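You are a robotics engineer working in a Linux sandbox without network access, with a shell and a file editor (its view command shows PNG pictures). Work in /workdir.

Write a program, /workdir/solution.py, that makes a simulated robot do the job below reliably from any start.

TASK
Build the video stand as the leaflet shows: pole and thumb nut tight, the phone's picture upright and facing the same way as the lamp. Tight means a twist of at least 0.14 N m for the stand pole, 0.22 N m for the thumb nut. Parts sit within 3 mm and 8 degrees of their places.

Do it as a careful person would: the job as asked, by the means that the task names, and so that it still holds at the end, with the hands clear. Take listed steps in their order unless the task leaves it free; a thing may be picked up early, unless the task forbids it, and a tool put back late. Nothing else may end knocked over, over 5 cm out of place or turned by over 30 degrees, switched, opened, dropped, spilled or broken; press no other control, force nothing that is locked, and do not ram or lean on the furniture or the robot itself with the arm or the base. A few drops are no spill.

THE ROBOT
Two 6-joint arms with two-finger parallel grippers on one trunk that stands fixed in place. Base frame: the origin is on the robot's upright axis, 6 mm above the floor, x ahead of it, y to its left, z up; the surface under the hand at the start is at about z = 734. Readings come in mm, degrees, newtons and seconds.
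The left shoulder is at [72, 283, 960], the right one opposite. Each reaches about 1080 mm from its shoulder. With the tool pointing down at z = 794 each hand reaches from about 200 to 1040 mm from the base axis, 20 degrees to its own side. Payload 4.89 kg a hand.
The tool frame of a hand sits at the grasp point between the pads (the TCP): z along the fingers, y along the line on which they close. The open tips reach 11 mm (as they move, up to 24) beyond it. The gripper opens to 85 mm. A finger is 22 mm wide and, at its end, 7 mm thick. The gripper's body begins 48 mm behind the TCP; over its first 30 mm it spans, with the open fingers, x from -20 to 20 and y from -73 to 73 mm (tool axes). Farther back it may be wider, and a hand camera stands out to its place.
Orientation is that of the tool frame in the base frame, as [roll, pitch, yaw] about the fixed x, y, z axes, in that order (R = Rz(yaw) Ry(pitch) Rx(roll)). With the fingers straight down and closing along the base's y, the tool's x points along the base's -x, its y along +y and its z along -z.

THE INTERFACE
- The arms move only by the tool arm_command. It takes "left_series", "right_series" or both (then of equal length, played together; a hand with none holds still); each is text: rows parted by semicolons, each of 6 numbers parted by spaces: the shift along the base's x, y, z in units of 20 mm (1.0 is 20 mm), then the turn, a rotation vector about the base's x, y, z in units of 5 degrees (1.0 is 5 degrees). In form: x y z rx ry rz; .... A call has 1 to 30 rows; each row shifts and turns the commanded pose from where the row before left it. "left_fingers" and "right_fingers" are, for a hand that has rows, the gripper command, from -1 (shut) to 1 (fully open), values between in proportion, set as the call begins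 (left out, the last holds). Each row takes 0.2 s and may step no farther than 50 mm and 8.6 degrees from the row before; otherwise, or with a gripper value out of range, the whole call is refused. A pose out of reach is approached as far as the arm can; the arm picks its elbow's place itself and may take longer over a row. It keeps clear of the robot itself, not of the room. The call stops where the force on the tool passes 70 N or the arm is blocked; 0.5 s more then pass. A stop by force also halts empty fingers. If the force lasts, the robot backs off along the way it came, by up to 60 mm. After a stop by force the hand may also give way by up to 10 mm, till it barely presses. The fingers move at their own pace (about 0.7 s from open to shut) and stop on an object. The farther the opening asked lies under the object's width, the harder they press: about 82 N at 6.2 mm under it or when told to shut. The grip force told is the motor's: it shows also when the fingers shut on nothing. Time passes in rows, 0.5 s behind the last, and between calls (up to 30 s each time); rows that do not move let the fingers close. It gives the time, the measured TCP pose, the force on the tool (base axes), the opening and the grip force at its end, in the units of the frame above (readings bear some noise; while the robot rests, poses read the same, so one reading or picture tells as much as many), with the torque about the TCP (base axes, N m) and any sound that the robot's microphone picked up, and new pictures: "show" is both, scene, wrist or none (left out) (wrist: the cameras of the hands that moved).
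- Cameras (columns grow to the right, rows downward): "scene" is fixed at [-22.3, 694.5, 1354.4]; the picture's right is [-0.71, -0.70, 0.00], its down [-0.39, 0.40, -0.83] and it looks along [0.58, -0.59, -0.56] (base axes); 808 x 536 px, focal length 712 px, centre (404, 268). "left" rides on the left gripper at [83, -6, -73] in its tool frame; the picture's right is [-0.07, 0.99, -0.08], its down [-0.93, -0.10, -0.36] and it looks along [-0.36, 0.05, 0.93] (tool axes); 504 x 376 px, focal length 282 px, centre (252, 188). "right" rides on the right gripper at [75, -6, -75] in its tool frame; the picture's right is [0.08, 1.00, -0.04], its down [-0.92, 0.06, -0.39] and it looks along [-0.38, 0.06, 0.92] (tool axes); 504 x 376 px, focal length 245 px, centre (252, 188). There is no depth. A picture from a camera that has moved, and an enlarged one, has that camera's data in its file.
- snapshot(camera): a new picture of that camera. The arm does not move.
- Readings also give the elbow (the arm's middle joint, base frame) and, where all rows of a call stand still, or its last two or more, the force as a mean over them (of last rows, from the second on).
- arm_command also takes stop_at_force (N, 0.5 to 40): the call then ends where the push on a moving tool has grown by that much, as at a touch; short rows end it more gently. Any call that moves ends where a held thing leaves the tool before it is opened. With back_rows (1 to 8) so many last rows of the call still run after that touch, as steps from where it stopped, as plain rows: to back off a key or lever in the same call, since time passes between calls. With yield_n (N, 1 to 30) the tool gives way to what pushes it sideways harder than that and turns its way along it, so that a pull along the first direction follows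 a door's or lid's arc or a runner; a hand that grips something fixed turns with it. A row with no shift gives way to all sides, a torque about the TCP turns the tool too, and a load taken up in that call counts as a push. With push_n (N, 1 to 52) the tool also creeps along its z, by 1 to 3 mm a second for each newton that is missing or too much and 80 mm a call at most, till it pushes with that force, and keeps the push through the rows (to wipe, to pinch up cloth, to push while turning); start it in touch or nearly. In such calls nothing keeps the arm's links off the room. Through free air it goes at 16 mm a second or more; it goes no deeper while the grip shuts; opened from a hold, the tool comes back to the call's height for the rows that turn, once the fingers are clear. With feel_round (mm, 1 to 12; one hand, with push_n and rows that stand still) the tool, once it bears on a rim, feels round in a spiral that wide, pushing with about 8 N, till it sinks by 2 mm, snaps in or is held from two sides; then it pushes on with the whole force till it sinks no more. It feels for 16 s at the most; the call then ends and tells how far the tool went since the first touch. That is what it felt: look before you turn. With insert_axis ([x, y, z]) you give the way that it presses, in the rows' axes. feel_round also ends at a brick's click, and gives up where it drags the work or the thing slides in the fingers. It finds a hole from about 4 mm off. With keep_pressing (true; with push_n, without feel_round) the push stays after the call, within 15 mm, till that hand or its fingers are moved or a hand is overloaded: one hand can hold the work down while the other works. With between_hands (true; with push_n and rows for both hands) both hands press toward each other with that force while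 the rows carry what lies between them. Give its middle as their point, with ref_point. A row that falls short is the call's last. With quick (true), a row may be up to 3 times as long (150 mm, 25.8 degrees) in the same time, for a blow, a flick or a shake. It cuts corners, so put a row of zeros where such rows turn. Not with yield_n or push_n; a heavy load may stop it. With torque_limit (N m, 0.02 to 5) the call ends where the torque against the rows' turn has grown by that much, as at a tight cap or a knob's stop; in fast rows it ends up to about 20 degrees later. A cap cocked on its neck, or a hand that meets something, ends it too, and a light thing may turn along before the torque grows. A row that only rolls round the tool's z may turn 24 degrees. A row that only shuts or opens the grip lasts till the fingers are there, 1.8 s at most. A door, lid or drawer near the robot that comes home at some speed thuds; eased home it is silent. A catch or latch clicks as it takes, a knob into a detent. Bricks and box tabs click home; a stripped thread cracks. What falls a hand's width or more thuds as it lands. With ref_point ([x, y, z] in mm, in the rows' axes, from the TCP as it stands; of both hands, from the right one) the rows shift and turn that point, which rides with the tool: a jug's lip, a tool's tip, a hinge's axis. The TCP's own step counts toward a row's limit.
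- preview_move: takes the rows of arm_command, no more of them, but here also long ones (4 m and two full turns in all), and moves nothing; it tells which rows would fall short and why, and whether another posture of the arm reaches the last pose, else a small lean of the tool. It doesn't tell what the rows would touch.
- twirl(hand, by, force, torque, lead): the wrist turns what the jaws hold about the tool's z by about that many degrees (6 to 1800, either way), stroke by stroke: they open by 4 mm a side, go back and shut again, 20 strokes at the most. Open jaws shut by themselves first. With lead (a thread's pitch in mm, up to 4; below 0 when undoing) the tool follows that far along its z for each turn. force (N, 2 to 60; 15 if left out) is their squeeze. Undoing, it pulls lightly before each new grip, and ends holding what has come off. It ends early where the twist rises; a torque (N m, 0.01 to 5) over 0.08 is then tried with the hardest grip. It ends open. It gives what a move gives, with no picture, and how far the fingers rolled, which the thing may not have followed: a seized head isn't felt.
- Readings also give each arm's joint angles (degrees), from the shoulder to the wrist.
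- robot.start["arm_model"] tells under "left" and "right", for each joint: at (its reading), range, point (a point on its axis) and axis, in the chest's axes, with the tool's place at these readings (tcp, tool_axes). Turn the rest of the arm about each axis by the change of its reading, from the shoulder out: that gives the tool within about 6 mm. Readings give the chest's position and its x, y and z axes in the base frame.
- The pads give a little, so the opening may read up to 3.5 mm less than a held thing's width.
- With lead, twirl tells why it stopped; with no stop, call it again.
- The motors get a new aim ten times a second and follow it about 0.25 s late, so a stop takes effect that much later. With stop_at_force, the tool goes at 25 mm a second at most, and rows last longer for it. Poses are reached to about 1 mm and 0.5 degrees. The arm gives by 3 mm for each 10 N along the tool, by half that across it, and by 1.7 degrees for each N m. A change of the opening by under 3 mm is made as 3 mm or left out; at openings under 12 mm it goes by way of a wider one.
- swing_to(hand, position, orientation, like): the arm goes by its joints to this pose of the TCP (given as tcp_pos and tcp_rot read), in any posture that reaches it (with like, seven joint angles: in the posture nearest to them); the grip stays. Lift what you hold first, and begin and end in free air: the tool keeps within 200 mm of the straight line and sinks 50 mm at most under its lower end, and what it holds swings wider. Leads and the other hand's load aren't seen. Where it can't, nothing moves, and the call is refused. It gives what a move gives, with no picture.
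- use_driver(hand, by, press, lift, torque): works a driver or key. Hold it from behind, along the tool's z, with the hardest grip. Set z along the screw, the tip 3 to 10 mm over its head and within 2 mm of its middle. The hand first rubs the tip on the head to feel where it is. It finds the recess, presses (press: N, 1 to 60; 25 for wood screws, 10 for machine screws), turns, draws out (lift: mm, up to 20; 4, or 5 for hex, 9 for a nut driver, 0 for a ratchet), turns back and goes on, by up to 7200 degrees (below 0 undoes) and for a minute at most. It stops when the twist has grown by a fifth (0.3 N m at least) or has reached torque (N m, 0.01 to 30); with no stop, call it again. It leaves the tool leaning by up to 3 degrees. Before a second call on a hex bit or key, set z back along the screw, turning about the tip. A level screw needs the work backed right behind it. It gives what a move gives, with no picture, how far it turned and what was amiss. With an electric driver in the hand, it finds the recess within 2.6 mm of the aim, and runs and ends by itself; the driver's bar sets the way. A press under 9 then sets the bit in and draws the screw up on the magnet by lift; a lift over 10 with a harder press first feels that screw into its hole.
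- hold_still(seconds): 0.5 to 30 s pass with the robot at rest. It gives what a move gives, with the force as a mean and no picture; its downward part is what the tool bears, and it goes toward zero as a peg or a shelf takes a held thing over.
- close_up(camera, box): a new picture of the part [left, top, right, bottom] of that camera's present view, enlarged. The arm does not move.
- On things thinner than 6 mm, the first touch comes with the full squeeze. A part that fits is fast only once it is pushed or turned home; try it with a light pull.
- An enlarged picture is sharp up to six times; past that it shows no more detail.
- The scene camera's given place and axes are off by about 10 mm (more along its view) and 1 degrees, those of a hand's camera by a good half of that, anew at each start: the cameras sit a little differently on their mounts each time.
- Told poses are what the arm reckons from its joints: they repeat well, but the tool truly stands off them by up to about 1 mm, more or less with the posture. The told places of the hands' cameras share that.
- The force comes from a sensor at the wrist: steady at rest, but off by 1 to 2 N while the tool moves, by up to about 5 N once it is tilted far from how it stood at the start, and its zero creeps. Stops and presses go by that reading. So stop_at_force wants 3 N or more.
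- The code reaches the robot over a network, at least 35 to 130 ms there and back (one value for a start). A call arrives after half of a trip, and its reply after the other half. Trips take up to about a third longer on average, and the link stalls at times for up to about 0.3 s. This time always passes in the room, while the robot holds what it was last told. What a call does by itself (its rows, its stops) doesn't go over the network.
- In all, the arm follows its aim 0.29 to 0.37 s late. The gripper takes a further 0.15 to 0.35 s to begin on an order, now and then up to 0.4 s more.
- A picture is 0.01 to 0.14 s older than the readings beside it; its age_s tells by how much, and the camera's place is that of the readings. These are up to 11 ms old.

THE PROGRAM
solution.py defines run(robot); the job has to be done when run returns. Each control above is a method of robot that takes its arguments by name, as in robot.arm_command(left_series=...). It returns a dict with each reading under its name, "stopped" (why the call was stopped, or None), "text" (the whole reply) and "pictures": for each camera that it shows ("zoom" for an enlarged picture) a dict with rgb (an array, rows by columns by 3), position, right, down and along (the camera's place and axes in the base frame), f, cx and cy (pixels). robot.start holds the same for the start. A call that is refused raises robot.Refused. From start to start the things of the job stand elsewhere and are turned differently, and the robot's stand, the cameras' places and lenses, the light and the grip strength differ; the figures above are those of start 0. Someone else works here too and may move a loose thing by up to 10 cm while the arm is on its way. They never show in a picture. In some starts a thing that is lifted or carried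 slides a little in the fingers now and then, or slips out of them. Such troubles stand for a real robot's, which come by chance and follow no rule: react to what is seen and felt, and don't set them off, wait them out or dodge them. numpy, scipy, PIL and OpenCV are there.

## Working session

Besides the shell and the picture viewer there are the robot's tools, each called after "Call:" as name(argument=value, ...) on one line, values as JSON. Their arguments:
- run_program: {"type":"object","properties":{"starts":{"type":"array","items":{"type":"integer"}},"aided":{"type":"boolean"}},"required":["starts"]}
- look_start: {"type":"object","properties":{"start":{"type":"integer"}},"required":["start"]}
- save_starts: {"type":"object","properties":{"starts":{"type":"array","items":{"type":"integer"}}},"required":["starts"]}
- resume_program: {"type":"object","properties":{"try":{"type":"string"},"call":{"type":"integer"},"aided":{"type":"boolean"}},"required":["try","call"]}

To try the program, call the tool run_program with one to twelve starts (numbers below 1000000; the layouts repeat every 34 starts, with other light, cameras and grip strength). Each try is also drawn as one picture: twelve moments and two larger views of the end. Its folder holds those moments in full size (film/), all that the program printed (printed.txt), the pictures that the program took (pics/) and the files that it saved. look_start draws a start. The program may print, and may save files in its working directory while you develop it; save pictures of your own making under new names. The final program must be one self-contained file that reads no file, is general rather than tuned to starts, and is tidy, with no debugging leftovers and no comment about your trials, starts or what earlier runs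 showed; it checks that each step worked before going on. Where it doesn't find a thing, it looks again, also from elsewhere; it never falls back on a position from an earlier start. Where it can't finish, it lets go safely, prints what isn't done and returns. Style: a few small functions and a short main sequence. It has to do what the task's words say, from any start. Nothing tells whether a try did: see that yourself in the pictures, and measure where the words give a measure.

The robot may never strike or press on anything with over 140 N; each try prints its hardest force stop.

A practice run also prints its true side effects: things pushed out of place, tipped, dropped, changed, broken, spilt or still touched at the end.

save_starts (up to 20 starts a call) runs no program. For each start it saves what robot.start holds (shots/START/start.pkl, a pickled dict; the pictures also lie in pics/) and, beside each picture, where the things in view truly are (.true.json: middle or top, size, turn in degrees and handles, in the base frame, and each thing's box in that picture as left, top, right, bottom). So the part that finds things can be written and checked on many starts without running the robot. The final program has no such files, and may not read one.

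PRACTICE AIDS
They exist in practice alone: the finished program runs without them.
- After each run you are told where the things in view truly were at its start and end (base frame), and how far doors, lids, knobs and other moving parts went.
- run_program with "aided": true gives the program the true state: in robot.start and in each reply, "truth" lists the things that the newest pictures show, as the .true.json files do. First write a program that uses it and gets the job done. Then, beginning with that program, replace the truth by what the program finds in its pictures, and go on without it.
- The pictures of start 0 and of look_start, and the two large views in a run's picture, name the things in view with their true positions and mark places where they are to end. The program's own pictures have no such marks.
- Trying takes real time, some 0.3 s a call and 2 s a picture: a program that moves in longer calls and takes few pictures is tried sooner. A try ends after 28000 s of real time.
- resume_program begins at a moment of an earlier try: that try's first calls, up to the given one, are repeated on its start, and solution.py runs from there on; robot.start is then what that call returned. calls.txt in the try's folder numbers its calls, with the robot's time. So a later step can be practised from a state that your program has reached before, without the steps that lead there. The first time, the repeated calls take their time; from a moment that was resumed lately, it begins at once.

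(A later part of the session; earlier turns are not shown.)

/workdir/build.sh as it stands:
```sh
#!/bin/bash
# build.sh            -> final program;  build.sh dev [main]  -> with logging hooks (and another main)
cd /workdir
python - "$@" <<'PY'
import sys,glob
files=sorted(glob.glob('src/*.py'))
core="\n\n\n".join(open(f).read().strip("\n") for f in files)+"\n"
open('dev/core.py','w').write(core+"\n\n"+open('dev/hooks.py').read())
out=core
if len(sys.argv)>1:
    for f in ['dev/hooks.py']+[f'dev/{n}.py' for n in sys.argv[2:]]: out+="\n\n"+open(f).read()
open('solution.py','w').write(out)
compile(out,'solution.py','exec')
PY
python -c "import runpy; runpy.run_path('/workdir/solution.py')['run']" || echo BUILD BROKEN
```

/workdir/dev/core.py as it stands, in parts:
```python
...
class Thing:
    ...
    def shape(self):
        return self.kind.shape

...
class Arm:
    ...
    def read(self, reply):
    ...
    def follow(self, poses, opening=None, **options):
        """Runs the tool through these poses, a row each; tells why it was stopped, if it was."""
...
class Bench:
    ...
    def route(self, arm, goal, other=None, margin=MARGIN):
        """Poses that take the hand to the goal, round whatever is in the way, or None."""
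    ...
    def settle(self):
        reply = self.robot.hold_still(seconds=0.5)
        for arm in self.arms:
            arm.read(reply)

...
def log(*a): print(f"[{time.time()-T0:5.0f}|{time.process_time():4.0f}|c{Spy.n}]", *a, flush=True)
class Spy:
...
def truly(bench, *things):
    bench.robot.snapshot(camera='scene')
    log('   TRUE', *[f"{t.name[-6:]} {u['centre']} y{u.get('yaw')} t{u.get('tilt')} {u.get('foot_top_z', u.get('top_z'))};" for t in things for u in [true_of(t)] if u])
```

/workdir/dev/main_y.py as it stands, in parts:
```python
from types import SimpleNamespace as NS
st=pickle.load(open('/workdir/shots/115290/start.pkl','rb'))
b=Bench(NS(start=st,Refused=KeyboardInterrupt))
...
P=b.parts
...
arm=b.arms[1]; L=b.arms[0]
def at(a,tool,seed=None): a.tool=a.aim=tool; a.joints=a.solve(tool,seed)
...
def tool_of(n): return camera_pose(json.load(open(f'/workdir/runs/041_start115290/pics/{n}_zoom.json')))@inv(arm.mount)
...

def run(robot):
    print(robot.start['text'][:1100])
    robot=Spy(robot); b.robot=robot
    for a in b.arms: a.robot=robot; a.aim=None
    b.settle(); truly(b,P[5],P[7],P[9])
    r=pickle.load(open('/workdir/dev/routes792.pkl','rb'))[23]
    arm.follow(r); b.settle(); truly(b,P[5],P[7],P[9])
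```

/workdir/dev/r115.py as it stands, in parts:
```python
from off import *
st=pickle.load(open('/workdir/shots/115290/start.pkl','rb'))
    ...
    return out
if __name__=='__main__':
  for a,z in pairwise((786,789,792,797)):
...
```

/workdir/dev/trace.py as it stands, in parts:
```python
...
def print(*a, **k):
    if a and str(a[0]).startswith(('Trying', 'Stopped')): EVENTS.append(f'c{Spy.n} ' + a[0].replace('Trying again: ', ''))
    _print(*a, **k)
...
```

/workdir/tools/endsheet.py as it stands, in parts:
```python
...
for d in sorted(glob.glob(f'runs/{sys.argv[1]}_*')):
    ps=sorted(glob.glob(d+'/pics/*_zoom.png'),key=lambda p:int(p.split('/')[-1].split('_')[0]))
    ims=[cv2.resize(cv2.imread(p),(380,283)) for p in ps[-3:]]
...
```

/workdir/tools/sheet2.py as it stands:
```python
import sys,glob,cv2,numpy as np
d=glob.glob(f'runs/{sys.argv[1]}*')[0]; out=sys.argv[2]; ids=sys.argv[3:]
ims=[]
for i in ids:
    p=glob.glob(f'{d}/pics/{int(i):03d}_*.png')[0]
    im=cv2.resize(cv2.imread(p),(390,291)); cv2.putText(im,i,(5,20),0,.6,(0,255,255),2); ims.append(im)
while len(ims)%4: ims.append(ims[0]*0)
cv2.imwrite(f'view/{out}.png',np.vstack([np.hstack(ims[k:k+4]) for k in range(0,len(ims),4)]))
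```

```bash
cd /workdir && python - <<'E'
src=open('dev/r115.py').read().split("if __name__")[0].replace('from off import *','from types import SimpleNamespace as NS').replace("\nprint(","\n(")
src+='''
def run(robot):
    robot=Spy(robot); b.robot=robot
    for a in b.arms: a.robot=robot
    at(arm,tool_of(786)); r=b.route(arm,tool_of(789),L); time.sleep(1.5)
    arm.follow(r); log(Spy.last['t'], len(r), arm.tool[:3,3]); b.settle(); truly(b,P[5],P[7],P[9])
'''
open('dev/main_y.py','w').write(src)
E
./build.sh dev main_y; ls runs/045_start115290 runs/045_start115290/film; cat src/d_vision.py | sed -n 1,283p
```

```text
runs/045_start115290:
calls.txt
film
film.png
pics
printed.txt
solution.py

runs/045_start115290/film:
00_1447s.png
01_1447s.png
02_1456s.png
03_1456s.png
04_1456s.png
05_1456s.png
06_1462s.png
07_1462s.png
08_1462s.png
09_1462s.png
10_1462s.png
11_1462s.png
# ---------------------------------------------------------------- seeing

PICTURE = np.array([504, 376])
DIRECTIONS = 8


def ramp(value, low, high):
    return np.clip((value - low) / (high - low), 0, 1)


def graded(shares):
    return (shares * 200 - 100).astype(np.int8)


def colour_cast(image):
    """The colour of grey in a picture: that of its bright pixels, the yellowish ones aside."""
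    pixels = image.reshape(-1, 3)[::7] + 1.0
    pixels = pixels[(pixels.sum(1) > np.median(pixels.sum(1)) * 0.8) & (pixels.max(1) < 250)]
    blueness = pixels[:, 2] / pixels.sum(1)
    grey = pixels[blueness > np.percentile(blueness, 60)]
    return np.median(grey / grey.mean(1, keepdims=True), axis=0)


def joined(first, second):
    """Two tiles one above the other, evened out in brightness along their seam."""
    gain = np.sqrt(np.median((first[-1].sum(1) + 1.0) / (second[0].sum(1) + 1.0)))
    return np.vstack([first / gain, second * gain])


def in_sight(points, eye, bodies):
    """Whether each point is behind none of the bodies, given as (shape, frame)."""
    shown, rays = np.ones(len(points), bool), unit(points - eye)
    for shape, frame in bodies:
        middle = put(frame, shape.middle) - eye
        passing = shown & (middle @ middle - (rays @ middle) ** 2 < shape.radius ** 2)
        if passing.any():
            shown[passing] = ~shape.hides(put(inv(frame), (points - 1.5 * rays)[passing]), put(inv(frame), eye))
    return shown


class View:
    """A hand camera's picture, with the camera's place and both hands as they stood."""

    def __init__(self, arm, picture, image, distance, hands):
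        self.arm, self.hands = arm, hands
        self.told, self.focal = camera_pose(picture), picture["f"]
        self.centre = np.array([picture["cx"], picture["cy"]]) - 0.5
        self.image = np.ascontiguousarray((image / arm.white).clip(0, 255).round(), np.uint8)
        self.grain = distance / self.focal      # mm for each pixel
        self.nudge = np.zeros(3)                # what is left of the camera's error in this one picture
        self.blurred = lru_cache(maxsize=2)(partial(cv2.GaussianBlur, self.image, (0, 0)))

    @property
    def pose(self):
        return self.told @ self.arm.mount_error @ pose(self.nudge)

    @property
    def eye(self):
        return self.pose[:3, 3]

    def project(self, points):
        local = put(inv(self.pose), points)
        return local[..., :2] / np.maximum(local[..., 2:], 1) * self.focal + self.centre

    def frames(self, pixels):
        return ((pixels > 2) & (pixels < np.array(self.image.shape[1::-1]) - 3)).all(-1)

    def shows(self, points, others):
        """Whether the points are in the picture and not behind a hand or one of the other things."""
        bodies = self.hands + [(thing.shape, thing.frame) for thing in others]
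        return self.frames(self.project(points)) & in_sight(points, self.eye, bodies)

    @cached_property
    def clear(self):
        """The pixels that the hands leave free."""
        rows, columns = np.mgrid[4:self.image.shape[0]:8, 4:self.image.shape[1]:8]
        rays = np.c_[(np.c_[columns.ravel(), rows.ravel()] - self.centre) / self.focal, np.ones(rows.size)]
        free = self.shows(put(self.pose, rays * self.grain * self.focal), []).reshape(rows.shape)
        return cv2.resize(cv2.erode(free.astype(np.uint8), np.ones((3, 3))), self.image.shape[1::-1]) > 0

    @cached_property
    def colours(self):
        """For each of the parts' colours, how well each pixel has it, from -100 to 100."""
        hue, saturation, value = cv2.split(cv2.cvtColor(self.blurred(0.8) + np.float32(4), cv2.COLOR_RGB2HSV))
        value = value / np.percentile(value[::4, ::4], 85)

        def tint(middle, spread, least):
            off = np.abs((hue - middle + 180) % 360 - 180)
            return ramp(off, spread + 4, spread) * ramp(saturation, least - 0.06, least + 0.04) * ramp(value, 0.08, 0.16)
        tints = [tint(220, 20, 0.45), tint(-3, 19, 0.5), tint(44, 21, 0.4), tint(155, 40, 0.25)]
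        plain = 1 - np.max(tints, axis=0)
        beige = tint(45, 35, 0.11) * ramp(value, 0.3, 0.45) * plain
        return np.stack([*map(graded, (ramp(value, 0.68, 0.48) * plain, ramp(value, 0.35, 0.55) * plain, beige, *tints))])

    @cached_property
    def evidence(self):
        """The colour maps and, after them, a map for each direction of how near an edge is; 0 where a hand is."""
        image = self.blurred(max(0.8, 0.5 / self.grain))
        slope_x, slope_y = (cv2.Sobel(image, cv2.CV_32F, *order, scale=0.25) for order in ((1, 0), (0, 1)))
        scale, width = max(1, 0.6 / self.grain) / (image.mean(2) + 40), 2 * round(1.5 / self.grain) + 1
        maps = list(self.colours)
        for angle in np.arange(DIRECTIONS) * np.pi / DIRECTIONS:
            slope = cv2.addWeighted(slope_x, np.cos(angle), slope_y, np.sin(angle), 0)
            power = np.einsum("ijk,ijk->ij", slope, slope)
            aligned = power / (np.einsum("ijk,ijk->ij", slope_x, slope_x) + np.einsum("ijk,ijk->ij", slope_y, slope_y) + 1)
            strength = aligned ** 3 * power / (power + (0.2 / scale) ** 2)
            maps.append(graded(cv2.blur(cv2.dilate(strength, np.ones((width, width))), (width, width))))
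        return np.stack(maps) * self.clear

    def sample(self, layers, pixels):
        columns, rows = np.moveaxis(pixels.round().astype(int), -1, 0)
        _, height, width = self.evidence.shape
        return self.evidence[layers, rows.clip(0, height - 1), columns.clip(0, width - 1)] * self.frames(pixels)

    def unexplained(self, colour, points, others):
        """Whether each point shows the colour where none of the other things would give it."""
        known = np.zeros(self.image.shape[:2], np.uint8)
        for thing in filter(self.covers, others):
            for own, hull in zip(thing.shape.colours, thing.shape.hulls):
                if own in (colour, ANY):
                    corners = self.project(put(thing.frame, hull.points)).clip(-1e4, 1e4).round().astype(np.int32)
                    cv2.fillConvexPoly(known, cv2.convexHull(corners), 1)
        pixels = self.project(points)
        known = ndimage.map_coordinates(cv2.dilate(known, np.ones((7, 7))), pixels.T[::-1], order=0)
        return (self.sample(colour, pixels) > 0) & (known == 0)

    def agreement(self, thing, places, origin):
        """A quick score for the thing, shifted from the origin to each of the places."""
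        eye, shifts = put(inv(thing.frame), self.eye), (self.project(places) - self.project(origin))[:, None]
        (edges, across, _), (skin, colours) = thing.shape.seen_edges(eye, 110), thing.shape.seen_skin(eye, 70)
        pixels = self.project(put(thing.frame, edges))
        right, down = (self.project(put(thing.frame, edges + across)) - pixels).T
        directions = ANY + np.round(np.arctan2(down, right) / np.pi * DIRECTIONS).astype(int) % DIRECTIONS
        return sum(self.sample(layers, at + shifts).sum(1) / max(1, len(layers))
                   for layers, at in [(directions, pixels), (colours, self.project(put(thing.frame, skin)))])

    def has(self, colours, pixels):
        """How well each pixel has its colour, from 0 to 1."""
        columns, rows = np.moveaxis(pixels.round().astype(int), -1, 0)
        _, height, width = self.colours.shape
        return self.colours[colours % ANY, rows.clip(0, height - 1), columns.clip(0, width - 1)] / 200 + 0.5

    def nearest_edges(self, points, across, colours, reach):
        """For points on a model's edges: how far off the pictured edge is, and how much it counts."""
        reach = max(reach, 3 * self.grain)
        steps, stride = np.linspace(-reach, reach, 25), reach / 12 / self.grain
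        pixels = self.project(points[:, None] + across[:, None] * steps[:, None]).astype(np.float32)
        profile = cv2.remap(self.blurred(max(0.7, round(0.6 * stride, 1))), pixels, None, cv2.INTER_CUBIC,
                            borderMode=cv2.BORDER_REPLICATE).astype(float)
        slope = norm(profile[:, 2:] - profile[:, :-2], axis=2) / min(1, stride)
        before, here, after = slope[:, :-2], slope[:, 1:-1], slope[:, 2:]
        contrast = (here / (profile[:, 2:-2].mean(2) + 40)) ** 2
        weights = ((here >= before) & (here > after)) * contrast / (contrast + 0.06)
        weights *= np.exp(-(1.5 * steps[2:-2] / reach) ** 2)
        aside = unit(pixels[:, -1:] - pixels[:, :1]) * (2 + stride)
        within, beyond = (self.has(colours[:, None], pixels[:, 2:-2] + way * aside) for way in (-1, 1))
        weights *= np.where(colours[:, None] == ANY, 0.7, (0.1 + 0.9 * within) * (1 - 0.7 * beyond * (colours[:, None] != PALE)))
        best = np.arange(len(points)), weights.argmax(1)
        between = np.clip(0.5 * (before - after)[best] / ((before - 2 * here + after)[best] - 1e-6), -1, 1)
        return steps[best[1] + 2] + between * reach / 12, weights[best]

    def outline(self, thing, others, reach):
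        """The thing's edge points that show here and the way across each, with what nearest_edges tells about them."""
        points, across, colours = thing.shape.seen_edges(put(inv(thing.frame), self.eye), 700)
        points, across = put(thing.frame, points), across @ thing.pose[:3, :3].T
        shown = self.shows(points, [other for other in others if other.name != thing.name])
        if not shown.any():
            return np.zeros((0, 3)), np.zeros((0, 3)), np.zeros(0), np.zeros(0)
        return (points[shown], across[shown], *self.nearest_edges(points[shown], across[shown], colours[shown], reach))

    def covers(self, thing):
        """The share of the thing that lies within the picture."""
        return self.frames(self.project(put(thing.frame, thinned(thing.shape.cloud, 80)))).mean()


def fit(groups, views, others, reaches, calibrate=False, level=(), locked=0 * Z):
    """Moves each group of things as one until their edges lie on the pictured ones, in ever finer rounds.

    The first thing of a group counts most; if it is among the level ones, the group keeps its tilt. The first group
    doesn't turn about the locked axis. With calibrate, the cameras' mounts and the size of the very first thing are
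    found as well. Gives each group's likeness.
    """
    arms = list(dict.fromkeys(view.arm for view in views))
    sizes = [6] * len(groups) + [3] * len(views) + [6] * len(arms) + [1]
    keys = [id(item) for item in (*groups, *views, *arms)] + ["size"]
    slots = dict(zip(keys, np.split(np.arange(sum(sizes)), np.cumsum(sizes))))

    def motion(points, across, pivot):
        return np.c_[across, np.radians(np.cross(points - pivot, across))]

    for reach in reaches:
        blocks, offsets, weights = [np.zeros((0, sum(sizes)))], [[]], [[]]
        for view, group in product(views, groups):
            for thing in filter(view.covers, group):
                points, across, offset, weight = view.outline(thing, others, reach)
                block, axes = np.zeros((len(points), sum(sizes))), view.pose[:3, :3]
                block[:, slots[id(group)]] = motion(points, across, group[0].middle)
                block[:, slots[id(view)]] = -across @ axes
                if calibrate:
                    block[:, slots[id(view.arm)]] = -motion(points, across, view.eye) @ np.kron(np.eye(2), axes)
                    block[:, -1] = (thing is groups[0][0]) * (across * (points - thing.pose[:3, 3])).sum(1) / 300
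                blocks.append(block)
                offsets.append(offset)
                weights.append(weight * (1 if thing is group[0] else 0.15))
        stiffness, pull = np.full(sum(sizes), 0.02), np.zeros(sum(sizes))
        for view in views:
            stiffness[slots[id(view)]], pull[slots[id(view)]] = 8, -8 * view.nudge
        for group in groups:
            stiffness[slots[id(group)][3:5]] += 1e6 * (group[0] in level)
        stiffness = np.diag(stiffness)
        stiffness[3:6, 3:6] += 1e6 * np.outer(locked, locked)
        step = robust_step(np.vstack(blocks), np.concatenate(offsets), np.concatenate(weights), stiffness, pull, reach)
        for group in groups:
            (shift, turn), pivot = step[slots[id(group)]].reshape(2, 3), group[0].middle
            for thing in group:
                thing.pose = pose(shift) @ turned(thing.pose, turn, pivot)
        for view in views:
            view.nudge = view.nudge + step[slots[id(view)]]
        for arm in arms:
            arm.mount_error = arm.mount_error @ pose(*step[slots[id(arm)]].reshape(2, 3))
        groups[0][0].size *= 1 + step[-1] / 300
    scores = [likeness(group, views, others) for group in groups]
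    for view in views:
        view.nudge = np.zeros(3)
    return scores


def robust_step(jacobian, offsets, weights, stiffness, pull, reach):
    """Damped least squares that pays less and less heed to stray offsets."""
    step = np.zeros(len(stiffness))
    for spread in (0.8, 0.5, 0.3, 0.25, 0.25):
        weighted = jacobian.T * weights / (1 + ((offsets - jacobian @ step) / (spread * reach)) ** 2) ** 2
        step = np.linalg.solve(weighted @ jacobian + stiffness, weighted @ offsets + pull)
    return step


def likeness(group, views, others):
    """How well the pictures bear out the poses of these things, by their edges and colours, from 0 to 1."""
    edges, colours = [], []
    for thing, view in product(group, views):
        if view.covers(thing):
            edges += list(view.outline(thing, others, 1.5)[3] / thing.kind.crispness)
            points, expected = thing.shape.seen_skin(put(inv(thing.frame), view.eye), 300)
            points = put(thing.frame, points)
            shown = view.shows(points, [other for other in others if other.name != thing.name])
            colours += list(view.has(expected[shown], view.project(points[shown])))
    return np.mean(edges) * np.mean(colours) if min(len(edges), len(colours)) > 15 else 0.0


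def coloured(colour, views, grid):
    """Which points of the grid have the colour from most sides."""
    points = grid.reshape(-1, 3)
    left = np.arange(len(points))
    agree, differ = np.zeros((2, len(points)), np.int8)
    for view in views:
        votes = view.sample(colour, view.project(points[left]))
        agree[left] += votes > 0
        differ[left] += votes < 0
        left = left[differ[left] <= len(views) / 3]
    return ((agree >= 2) & (agree >= 1.5 * differ + 1)).reshape(grid.shape[:3])


def blobs(colour, views, grid, chosen, others):
    """Clumps of the chosen points whose colour the known things don't account for, largest first."""
    fresh = np.zeros(chosen.shape, np.int8)
    fresh[chosen] = sum(view.unexplained(colour, grid[chosen], others).astype(int) for view in views)
    labels, points = ndimage.label(fresh >= 2)[0][fresh >= 2], grid[fresh >= 2]
    return sorted((points[labels == label] for label in np.unique(labels)), key=len, reverse=True)


def guesses(thing, tilt, views, places):
    """The thing at rest in this tilt, turned and placed in the two ways that match the pictures best, with scores."""
    anchor, middle, ranked = thing.shape.hulls[0].points.mean(0), places.mean(0), []
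    upright = tilt[0] % 180 == 0 and tilt[1] == 0
    for yaw in range(0, thing.kind.symmetry if upright else 360, 5 if thing.shape.radius > 65 else ROUND):
        attitude = pose(turn=Z * yaw) @ pose(turn=(*tilt, 0))
        height = -put(attitude, thing.shape.corners - anchor)[:, 2].min() * thing.size * Z
        guess = replace(thing, pose=pose(middle + height) @ attitude @ pose(-anchor * thing.size))
        score = sum(view.agreement(guess, places + height, middle + height) for view in views) + np.zeros(len(places))
        ranked.append((score.max(), replace(thing, pose=pose(places[score.argmax()] - middle) @ guess.pose)))
    return best_first(ranked)[:2]
```

Call:
resume_program(try="041_start115290", call=736, aided=true)

```text
start 115290: the program ran to its end; ended at 1455 s after 3 calls; force stops 0; side effects: the hand isn't clear of vr lamp; picture: runs/046_start115290/film.png
truly, at the start (base frame, mm): stand foot middle [510.0, -173.0, 756.0], turned -19.0 degrees; cross bar middle [433.0, -63.0, 749.0], turned 69.0 degrees; riser middle [453.0, 269.0, 751.0], turned -15.0 degrees; riser middle [488.0, -368.0, 762.0], turned -87.0 degrees; phone cradle middle [537.0, 116.0, 758.0], turned 81.0 degrees; demo phone middle [525.0, -342.0, 773.0], turned 80.0 degrees; video lamp middle [711.0, 1.0, 760.0], turned 17.0 degrees; amber diffuser middle [376.0, -242.0, 770.0], turned -102.0 degrees; lamp battery middle [346.0, 1.0, 759.0], turned -167.0 degrees; microphone holder middle [313.0, -350.0, 760.0], turned -73.0 degrees; microphone middle [560.0, 30.0, 774.0], turned 80.0 degrees; windscreen middle [343.0, -452.0, 749.0]; stand pole middle [364.0, 176.0, 745.0], turned -100.0 degrees; thumb nut middle [492.0, 146.0, 751.0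], turned -34.0 degrees; beige work board middle [497.0, -97.0, 744.0], turned -99.0 degrees; video stand leaflet middle [860.0, -98.0, 864.0], turned -93.0 degrees
truly, at the end (base frame, mm): stand foot middle [511.0, -172.0, 756.0], turned -22.0 degrees; cross bar middle [494.0, -162.0, 822.0], turned -121.0 degrees; riser middle [563.0, -87.0, 836.0], turned -31.0 degrees; riser middle [461.0, -258.0, 836.0], turned -122.0 degrees; phone cradle middle [472.0, -149.0, 832.0], turned 59.0 degrees; demo phone middle [525.0, -342.0, 773.0], turned 80.0 degrees; video lamp middle [567.0, -89.0, 872.0], turned -121.0 degrees; amber diffuser middle [557.0, -82.0, 886.0], turned 59.0 degrees; lamp battery middle [587.0, -69.0, 749.0], turned 54.0 degrees; microphone holder middle [461.0, -258.0, 860.0], turned -29.0 degrees; microphone middle [461.0, -258.0, 891.0], turned 72.0 degrees; windscreen middle [343.0, -452.0, 749.0]; stand pole middle [511.0, -172.0, 799.0], turned 74.0 degrees; thumb nut middle [511.0, -172.0, 835.0], turned 114.0 degrees; beige work board middle [497.0, -97.0, 744.0], turned -99.0 degrees; video stand leaflet middle [860.0, -98.0, 864.0], turned -93.0 degrees
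[    6|   1|c1] 1453.8 19 [ 579.4 -136.8  843.5]
[    7|   1|c3]    TRUE  riser [461.0, -258.0, 836.0] y-122.0 t0 [817.0, 855.0]; holder [461.0, -258.0, 860.0] y-29.0 t0 [844.0, 877.0]; ophone [461.0, -258.0, 891.0] y72.0 t0 [860.0, 922.0];
```

```bash
cd /workdir && ls runs/041_start115290/pics/*.png | sed 's/.*\///' | sort -n | awk 'NR>43 && NR<=75' | tr '\n' ' ' | sed 's/_zoom.png//g' > /tmp/ids; cat /tmp/ids; python tools/sheet2.py 041_start115290 f6 $(cat /tmp/ids | tr ' ' '\n' | head -24); python - <<'E'
import cv2,glob,numpy as np
f=sorted(glob.glob('/workdir/runs/041_start115290/film/*.png'))
ims=[cv2.imread(p) for p in f[2:5]]; print(ims[0].shape)
h,w=ims[0].shape[:2]
cv2.imwrite('/workdir/view/f7.png',np.hstack([cv2.resize(i[int(h*.2):int(h*.6),int(w*.5):int(w*.78)],None,fx=2.5,fy=2.5) for i in ims]))
E
```

```text
075 079 082 086 093 106 107 118 122 128 141 142 197 200 203 206 209 213 216 219 223 237 238 246 247 251 256 259 262 267 280 281 (400, 640, 3)
```

View /workdir/view/f6.png

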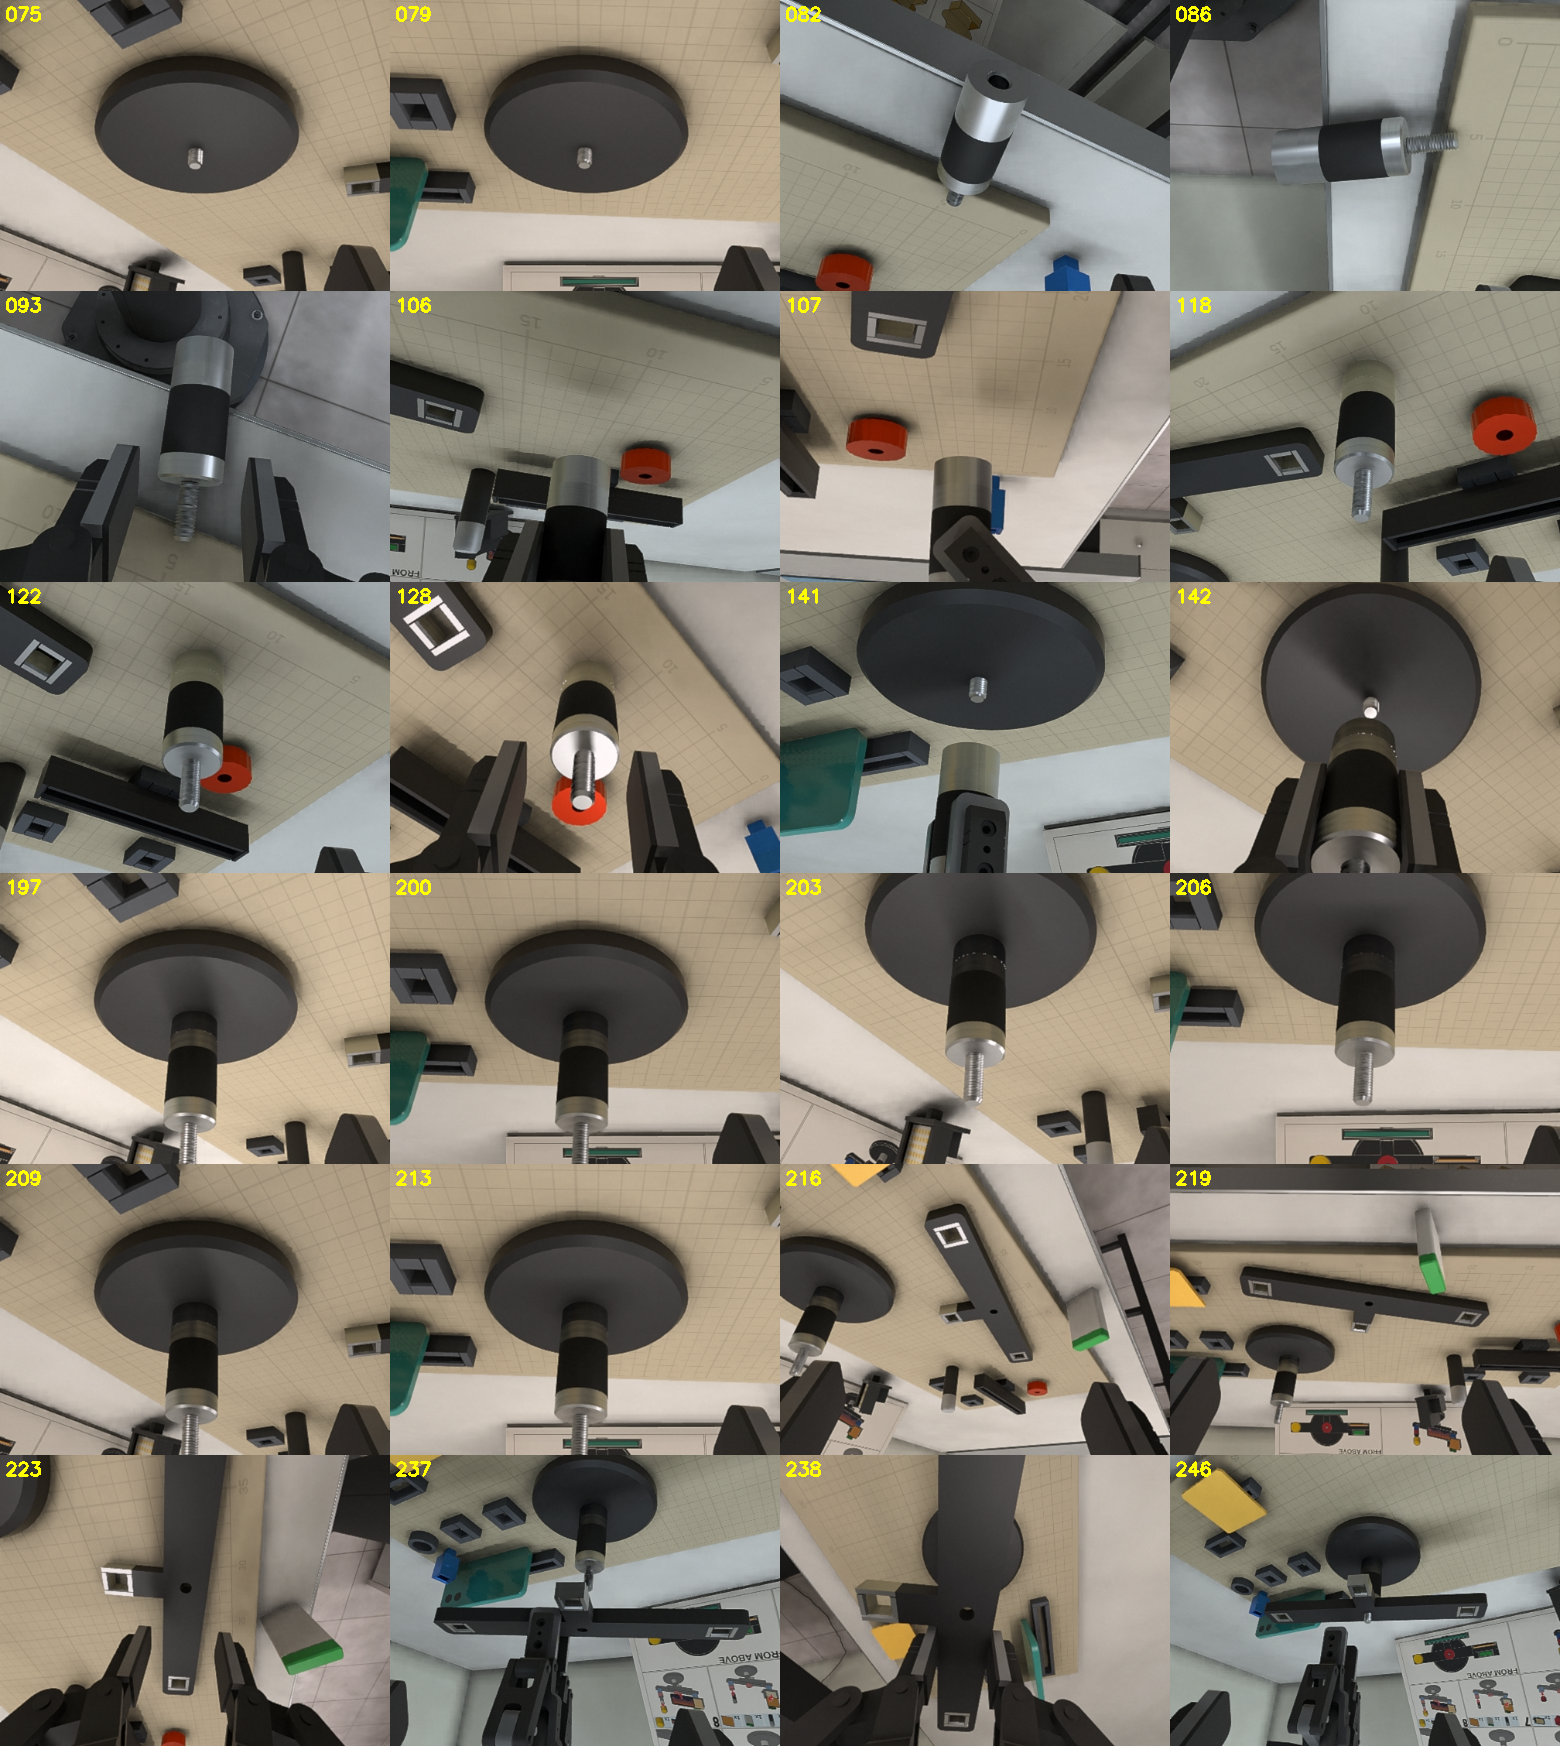

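```bash
cd /workdir && ls runs/041_start181431/pics/*.png | sed 's/.*\///' | sort -n | awk 'NR>150 && NR<=166' | tr '\n' ' ' | sed 's/_zoom.png//g' > /tmp/ids; cat /tmp/ids; python tools/sheet2.py 041_start181431 f8 $(cat /tmp/ids) 734 737 857 861
```

```text
651 656 659 662 665 671 681 682 697 700 703 707 710 713 716 719 
```

View /workdir/view/f8.png

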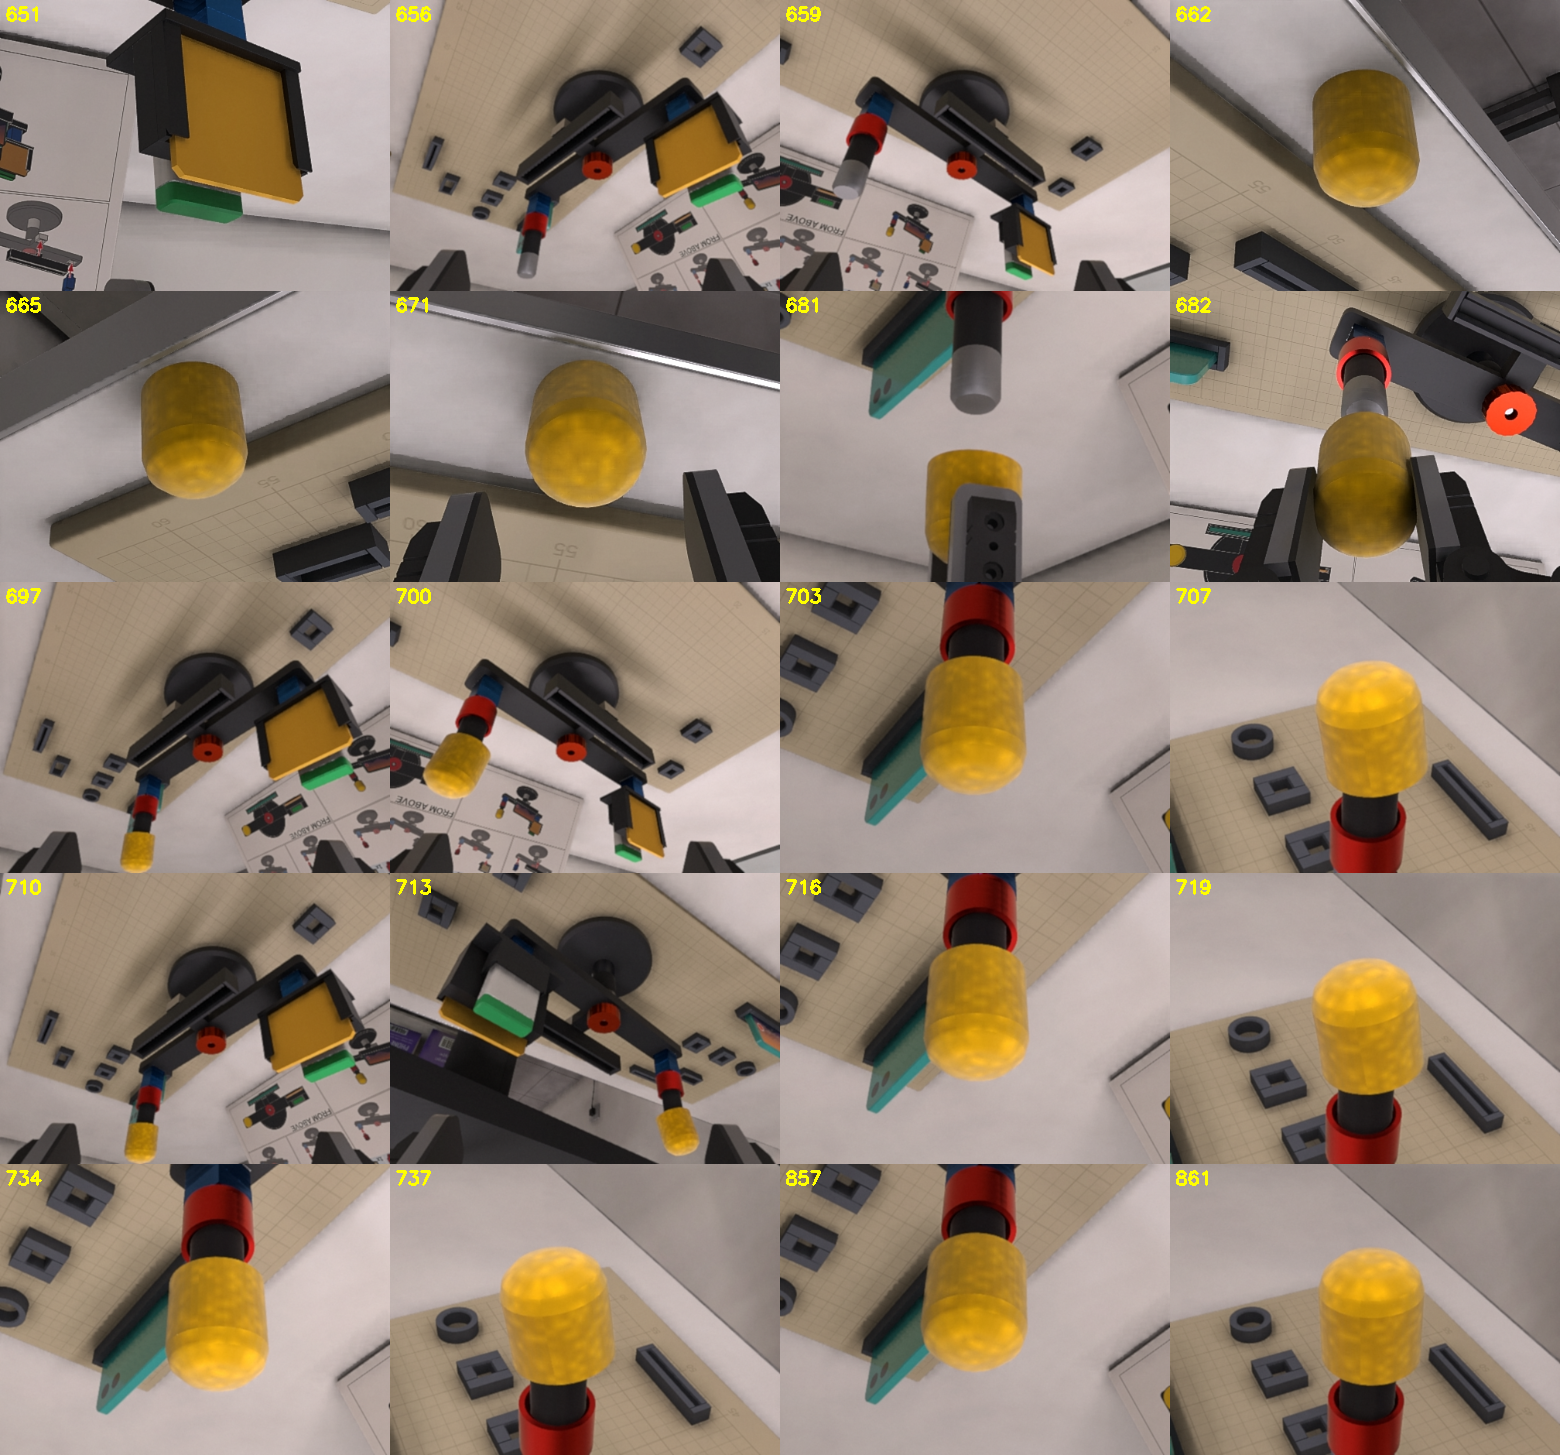

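```bash
cd /workdir && for d in runs/03[0-9]_* runs/028_*; do if grep -q "press " $d/printed.txt; then echo $d; grep -B3 -A2 "  press " $d/printed.txt | grep -E "TRUE|lowered" | sed 's/^[^]]*] *//; s/\.0//g' | cut -c1-130 | head -8; fi; done
```

```text
runs/030_start11
lowered -3.8 d [ 0.1  0.2 -3.8] F [0.1, 0.4, 2.1] M [-06, 01, 02] open 28.4 0.5
TRUE ophone [753, -73, 892] y-8 t0 [860, 923]; screen [754, -73, 916] yNone tNone 934;
TRUE ophone [754, -73, 891] y-8 t0 [860, 923]; screen [754, -73, 914] yNone tNone 930;
TRUE ophone [753, -73, 892] y-8 t0 [860, 923]; screen [753, -73, 916] yNone tNone 934;
runs/030_start12
lowered -3.2 d [ 0.2  0.  -3.2] F [-0.1, 0, 1.3] M [-05, 02, 01] open 27.9 0.5
TRUE ophone [531, -29, 905] y-133 t0 [874, 936]; screen [532, -29, 929] yNone tNone 947;
TRUE ophone [531, -29, 905] y-133 t0 [873, 936]; screen [532, -29, 928] yNone tNone 943;
TRUE ophone [531, -29, 905] y-133 t0 [874, 936]; screen [532, -29, 929] yNone tNone 947;
runs/030_start5
lowered -2.7 d [-0.2  0.3 -2.8] F [0.7, -0.8, 2] M [08, 0.1, 0] open 29.2 0.7
TRUE ophone [465, -40, 912] y-179 t0 [880, 944]; screen [466, -40, 938] yNone tNone 956;
TRUE ophone [465, -40, 912] y-179 t0 [879, 944]; screen [465, -40, 936] yNone tNone 953;
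TRUE ophone [465, -40, 912] y-179 t0 [880, 944]; screen [465, -40, 938] yNone tNone 956;
runs/030_start6
lowered -3.4 d [ 0.5  0.  -3.4] F [0, -0.6, 1.2] M [0.1, 02, 02] open 27.9 0.7
TRUE ophone [564, -86, 900] y-59 t0 [869, 931]; screen [564, -86, 924] yNone tNone 942;
TRUE ophone [563, -86, 899] y-59 t0 [868, 931]; screen [564, -86, 923] yNone tNone 938;
TRUE ophone [564, -86, 900] y-59 t0 [869, 931]; screen [564, -86, 924] yNone tNone 942;
runs/030_start7
lowered -2.6 d [ 0.2  0.3 -2.6] F [0.2, 0.2, 2] M [-07, 04, 04] open 26.9 0.7
TRUE ophone [559, 32, 892] y165 t0 [862, 923]; screen [559, 32, 916] yNone tNone 933;
TRUE ophone [559, 32, 892] y165 t0 [861, 922]; screen [559, 32, 914] yNone tNone 930;
TRUE ophone [559, 32, 892] y165 t0 [862, 923]; screen [559, 32, 916] yNone tNone 933;
runs/034_start14
lowered -2.5 d [ 0.1  0.4 -2.5] F [-0.1, -0.2, 2.9] M [04, -03, 04] open 26.3 0.9
TRUE ophone [760, -62, 896] y11 t0 [866, 926]; screen [760, -61, 920] yNone tNone 937;
TRUE ophone [760, -62, 896] y11 t0 [865, 926]; screen [760, -61, 918] yNone tNone 933;
TRUE ophone [760, -62, 896] y11 t0 [866, 926]; screen [760, -61, 920] yNone tNone 937;
runs/034_start15
lowered -2.8 d [-0.4 -0.4 -2.8] F [0.1, 0.2, 1.6] M [-09, 01, -01] open 29.3 0.4
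TRUE ophone [738, 17, 911] y6 t0 [879, 943]; screen [738, 17, 936] yNone tNone 954;
TRUE ophone [738, 17, 910] y6 t0 [878, 942]; screen [739, 16, 935] yNone tNone 951;
TRUE ophone [738, 17, 911] y6 t0 [879, 943]; screen [738, 17, 936] yNone tNone 954;
runs/034_start17
lowered -3.6 d [-0.8 -0.1 -3.6] F [-0.4, 0.4, 2] M [-07, -08, -02] open 28.5 0
TRUE ophone [588, 4, 895] y-21 t0 [864, 926]; screen [588, 4, 919] yNone tNone 937;
TRUE ophone [588, 4, 894] y-21 t0 [863, 926]; screen [588, 3, 918] yNone tNone 934;
TRUE ophone [588, 4, 895] y-21 t0 [864, 926]; screen [588, 4, 919] yNone tNone 937;
runs/034_start18
lowered -3 d [-0.4 -0.1 -3. ] F [-0.1, -0.4, 1.2] M [07, 02, 01] open 28.1 0.6
TRUE ophone [504, -54, 901] y-16 t0 [870, 933]; screen [505, -54, 926] yNone tNone 944;
TRUE ophone [505, -55, 901] y-16 t0 [869, 933]; screen [505, -54, 925] yNone tNone 941;
TRUE ophone [505, -54, 901] y-16 t0 [870, 933]; screen [505, -54, 926] yNone tNone 944;
runs/035_start19
lowered -1.4 d [ 0.4 -0.  -1.4] F [0.4, 0.5, 1.2] M [-09, 09, 0] open 28.6 0.4
TRUE ophone [600, -96, 908] y-22 t0 [875, 940]; screen [600, -96, 932] yNone tNone 951;
TRUE ophone [600, -96, 907] y-22 t0 [875, 939]; screen [600, -96, 930] yNone tNone 947;
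TRUE ophone [600, -96, 908] y-22 t0 [875, 940]; screen [600, -96, 932] yNone tNone 951;
runs/035_start20
lowered -3.2 d [-0.  -0.1 -3.2] F [0.5, 0.4, 0.6] M [-03, 03, 01] open 26.7 0.4
TRUE ophone [522, 31, 892] y-44 t0 [862, 922]; screen [523, 31, 916] yNone tNone 932;
TRUE ophone [522, 31, 892] y-44 t0 [862, 922]; screen [522, 31, 914] yNone tNone 929;
TRUE ophone [522, 31, 892] y-44 t0 [862, 922]; screen [522, 31, 915] yNone tNone 932;
runs/035_start22
lowered -2.6 d [ 0.4  0.1 -2.6] F [-0.2, 0.7, 1.5] M [-09, -02, 03] open 26.7 0.2
TRUE ophone [678, 24, 906] y58 t0 [876, 936]; screen [678, 24, 930] yNone tNone 947;
TRUE ophone [678, 23, 906] y58 t0 [875, 936]; screen [678, 23, 928] yNone tNone 943;
TRUE ophone [678, 24, 906] y58 t0 [876, 936]; screen [678, 24, 930] yNone tNone 947;
runs/035_start23
lowered -3.5 d [-0.2  0.1 -3.5] F [-0.7, -0.8, 2.1] M [0.11, -0.11, 03] open 28.3 0.5
TRUE ophone [647, -122, 898] y127 t0 [866, 930]; screen [647, -122, 923] yNone tNone 941;
TRUE ophone [647, -122, 897] y127 t0 [865, 929]; screen [647, -122, 921] yNone tNone 937;
TRUE ophone [647, -122, 898] y127 t0 [866, 930]; screen [647, -122, 923] yNone tNone 941;
runs/038_start24
lowered -3.6 d [-0.2 -0.4 -3.6] F [0.9, -0.2, 0.5] M [-02, 0.14, -01] open 27.2 0.4
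TRUE ophone [581, -94, 892] y-130 t0 [862, 923]; screen [582, -95, 922] yNone tNone 939;
TRUE ophone [581, -94, 892] y-130 t0 [862, 922]; screen [582, -95, 915] yNone tNone 930;
TRUE ophone [581, -94, 892] y-130 t0 [862, 923]; screen [581, -94, 916] yNone tNone 933;
runs/038_start26
lowered -3.6 d [-0.2 -0.2 -3.6] F [-0.7, -0.1, 2.6] M [08, -03, 0] open 26.4 0.9
TRUE ophone [739, -27, 889] y-88 t0 [859, 919]; screen [739, -27, 912] yNone tNone 929;
TRUE ophone [739, -27, 889] y-88 t0 [859, 919]; screen [740, -27, 910] yNone tNone 926;
TRUE ophone [739, -27, 889] y-88 t0 [859, 919]; screen [739, -27, 912] yNone tNone 929;
runs/038_start28
lowered -1.9 d [ 0.4  0.4 -1.9] F [0.4, 0.9, 0.1] M [-0.14, 0.11, 06] open 27.7 0.7
TRUE ophone [549, -148, 905] y-142 t0 [874, 936]; screen [549, -148, 929] yNone tNone 946;
TRUE ophone [548, -148, 905] y-142 t0 [874, 935]; screen [549, -148, 928] yNone tNone 943;
TRUE ophone [549, -148, 905] y-142 t0 [874, 936]; screen [549, -148, 929] yNone tNone 946;
runs/039_start25
lowered -2.7 d [ 0.2 -0.2 -2.7] F [-0.2, 0.4, 1.3] M [-03, -02, 0] open 27.1 0.1
TRUE ophone [618, 106, 896] y-44 t0 [866, 927]; screen [619, 105, 920] yNone tNone 937;
TRUE ophone [619, 106, 896] y-44 t0 [865, 926]; screen [619, 105, 918] yNone tNone 933;
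TRUE ophone [618, 106, 896] y-44 t0 [866, 927]; screen [619, 105, 920] yNone tNone 937;
runs/039_start27
lowered -2.8 d [-0.6 -0.6 -2.8] F [-0.8, 0, 1.4] M [-02, -0.1, -01] open 27.2 0.3
TRUE ophone [407, -200, 888] y-180 t0 [858, 919]; screen [408, -200, 912] yNone tNone 929;
TRUE ophone [407, -200, 888] y-180 t0 [858, 918]; screen [408, -201, 910] yNone tNone 925;
TRUE ophone [407, -200, 888] y-180 t0 [858, 919]; screen [408, -200, 912] yNone tNone 929;
runs/039_start29
lowered -2.5 d [ 0.2  0.5 -2.5] F [0.1, 0.7, 0.1] M [-09, 04, 03] open 29.2 0.6
TRUE ophone [795, -72, 903] y130 t0 [870, 935]; screen [795, -72, 928] yNone tNone 946;
TRUE ophone [795, -72, 903] y130 t0 [870, 935]; screen [795, -72, 927] yNone tNone 944;
TRUE ophone [795, -72, 903] y130 t0 [870, 935]; screen [795, -72, 928] yNone tNone 946;
runs/039_start30
lowered -1.8 d [ 0.3  0.4 -1.8] F [-0.9, 0.8, 1.9] M [-0.13, -0.21, 05] open 27.3 0.1
TRUE ophone [459, -258, 891] y87 t0 [860, 922]; screen [460, -258, 915] yNone tNone 932;
TRUE ophone [459, -258, 891] y87 t0 [860, 921]; screen [459, -258, 914] yNone tNone 930;
TRUE ophone [459, -258, 891] y87 t0 [860, 922]; screen [459, -258, 915] yNone tNone 932;
runs/039_start31
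lowered -2.3 d [-0.1 -0.5 -2.4] F [1.4, -0.5, 0.9] M [0.11, 0.1, 07] open 28.9 0.4
TRUE ophone [528, -229, 912] y170 t0 [880, 945]; screen [529, -230, 940] yNone tNone 959;
TRUE ophone [528, -230, 912] y170 t0 [880, 944]; screen [529, -230, 937] yNone tNone 953;
TRUE ophone [528, -229, 912] y170 t0 [880, 945]; screen [529, -230, 938] yNone tNone 956;
runs/028_start1
lowered -3.9 d [-0.1 -0.8 -3.9] F [0.3, 0.4, 1.5] M [-06, 07, -04] open 27.7 1.1
TRUE ophone [447, -107, 897] y-166 t0 [865, 928]; screen [447, -107, 921] yNone tNone 939;
TRUE ophone [447, -108, 896] y-166 t0 [865, 927]; screen [447, -108, 919] yNone tNone 934;
TRUE ophone [447, -108, 897] y-166 t0 [865, 928]; screen [447, -107, 921] yNone tNone 938;
runs/028_start10
lowered -2.7 d [-0.1  0.2 -2.7] F [-0.2, -1, 1.2] M [0.14, 0, 0] open 27.1 0.5
TRUE ophone [527, -128, 898] y124 t0 [867, 929]; screen [527, -127, 922] yNone tNone 939;
TRUE ophone [527, -128, 898] y124 t0 [867, 928]; screen [527, -128, 920] yNone tNone 936;
TRUE ophone [527, -128, 898] y124 t0 [867, 929]; screen [527, -127, 922] yNone tNone 939;
runs/028_start16
lowered -3.2 d [-0.3  0.4 -3.2] F [0.6, -0.9, 2.6] M [0.12, 09, 02] open 29.4 0.6
TRUE ophone [370, -2, 913] y51 t0 [880, 945]; screen [371, -2, 938] yNone tNone 956;
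TRUE ophone [370, -2, 912] y51 t0 [880, 944]; screen [370, -2, 936] yNone tNone 952;
TRUE ophone [370, -2, 913] y51 t0 [880, 945]; screen [371, -2, 938] yNone tNone 956;
runs/028_start21
lowered -3.1 d [-0.1  0.  -3.1] F [0.4, -0.7, 2.2] M [0.1, 07, 0] open 29.1 0.5
TRUE ophone [435, -27, 913] y142 t0 [881, 945]; screen [435, -27, 939] yNone tNone 957;
TRUE ophone [435, -27, 913] y142 t0 [881, 945]; screen [435, -27, 937] yNone tNone 953;
TRUE ophone [435, -27, 913] y142 t0 [881, 945]; screen [435, -27, 939] yNone tNone 957;
runs/028_start3
lowered -2 d [-0.1 -0.2 -2. ] F [0.5, 0.1, 2.2] M [-03, 08, 02] open 28.7 0.4
TRUE ophone [633, -155, 909] y-66 t0 [877, 942]; screen [634, -155, 935] yNone tNone 953;
TRUE ophone [633, -155, 909] y-66 t0 [877, 941]; screen [634, -156, 933] yNone tNone 950;
TRUE ophone [633, -155, 909] y-66 t0 [877, 942]; screen [634, -155, 934] yNone tNone 953;
```

Call:
save_starts(starts=[181431])

```text
shots/181431: start.pkl, pics/000_scene.true.json, pics/000_right.true.json, pics/000_left.true.json
```

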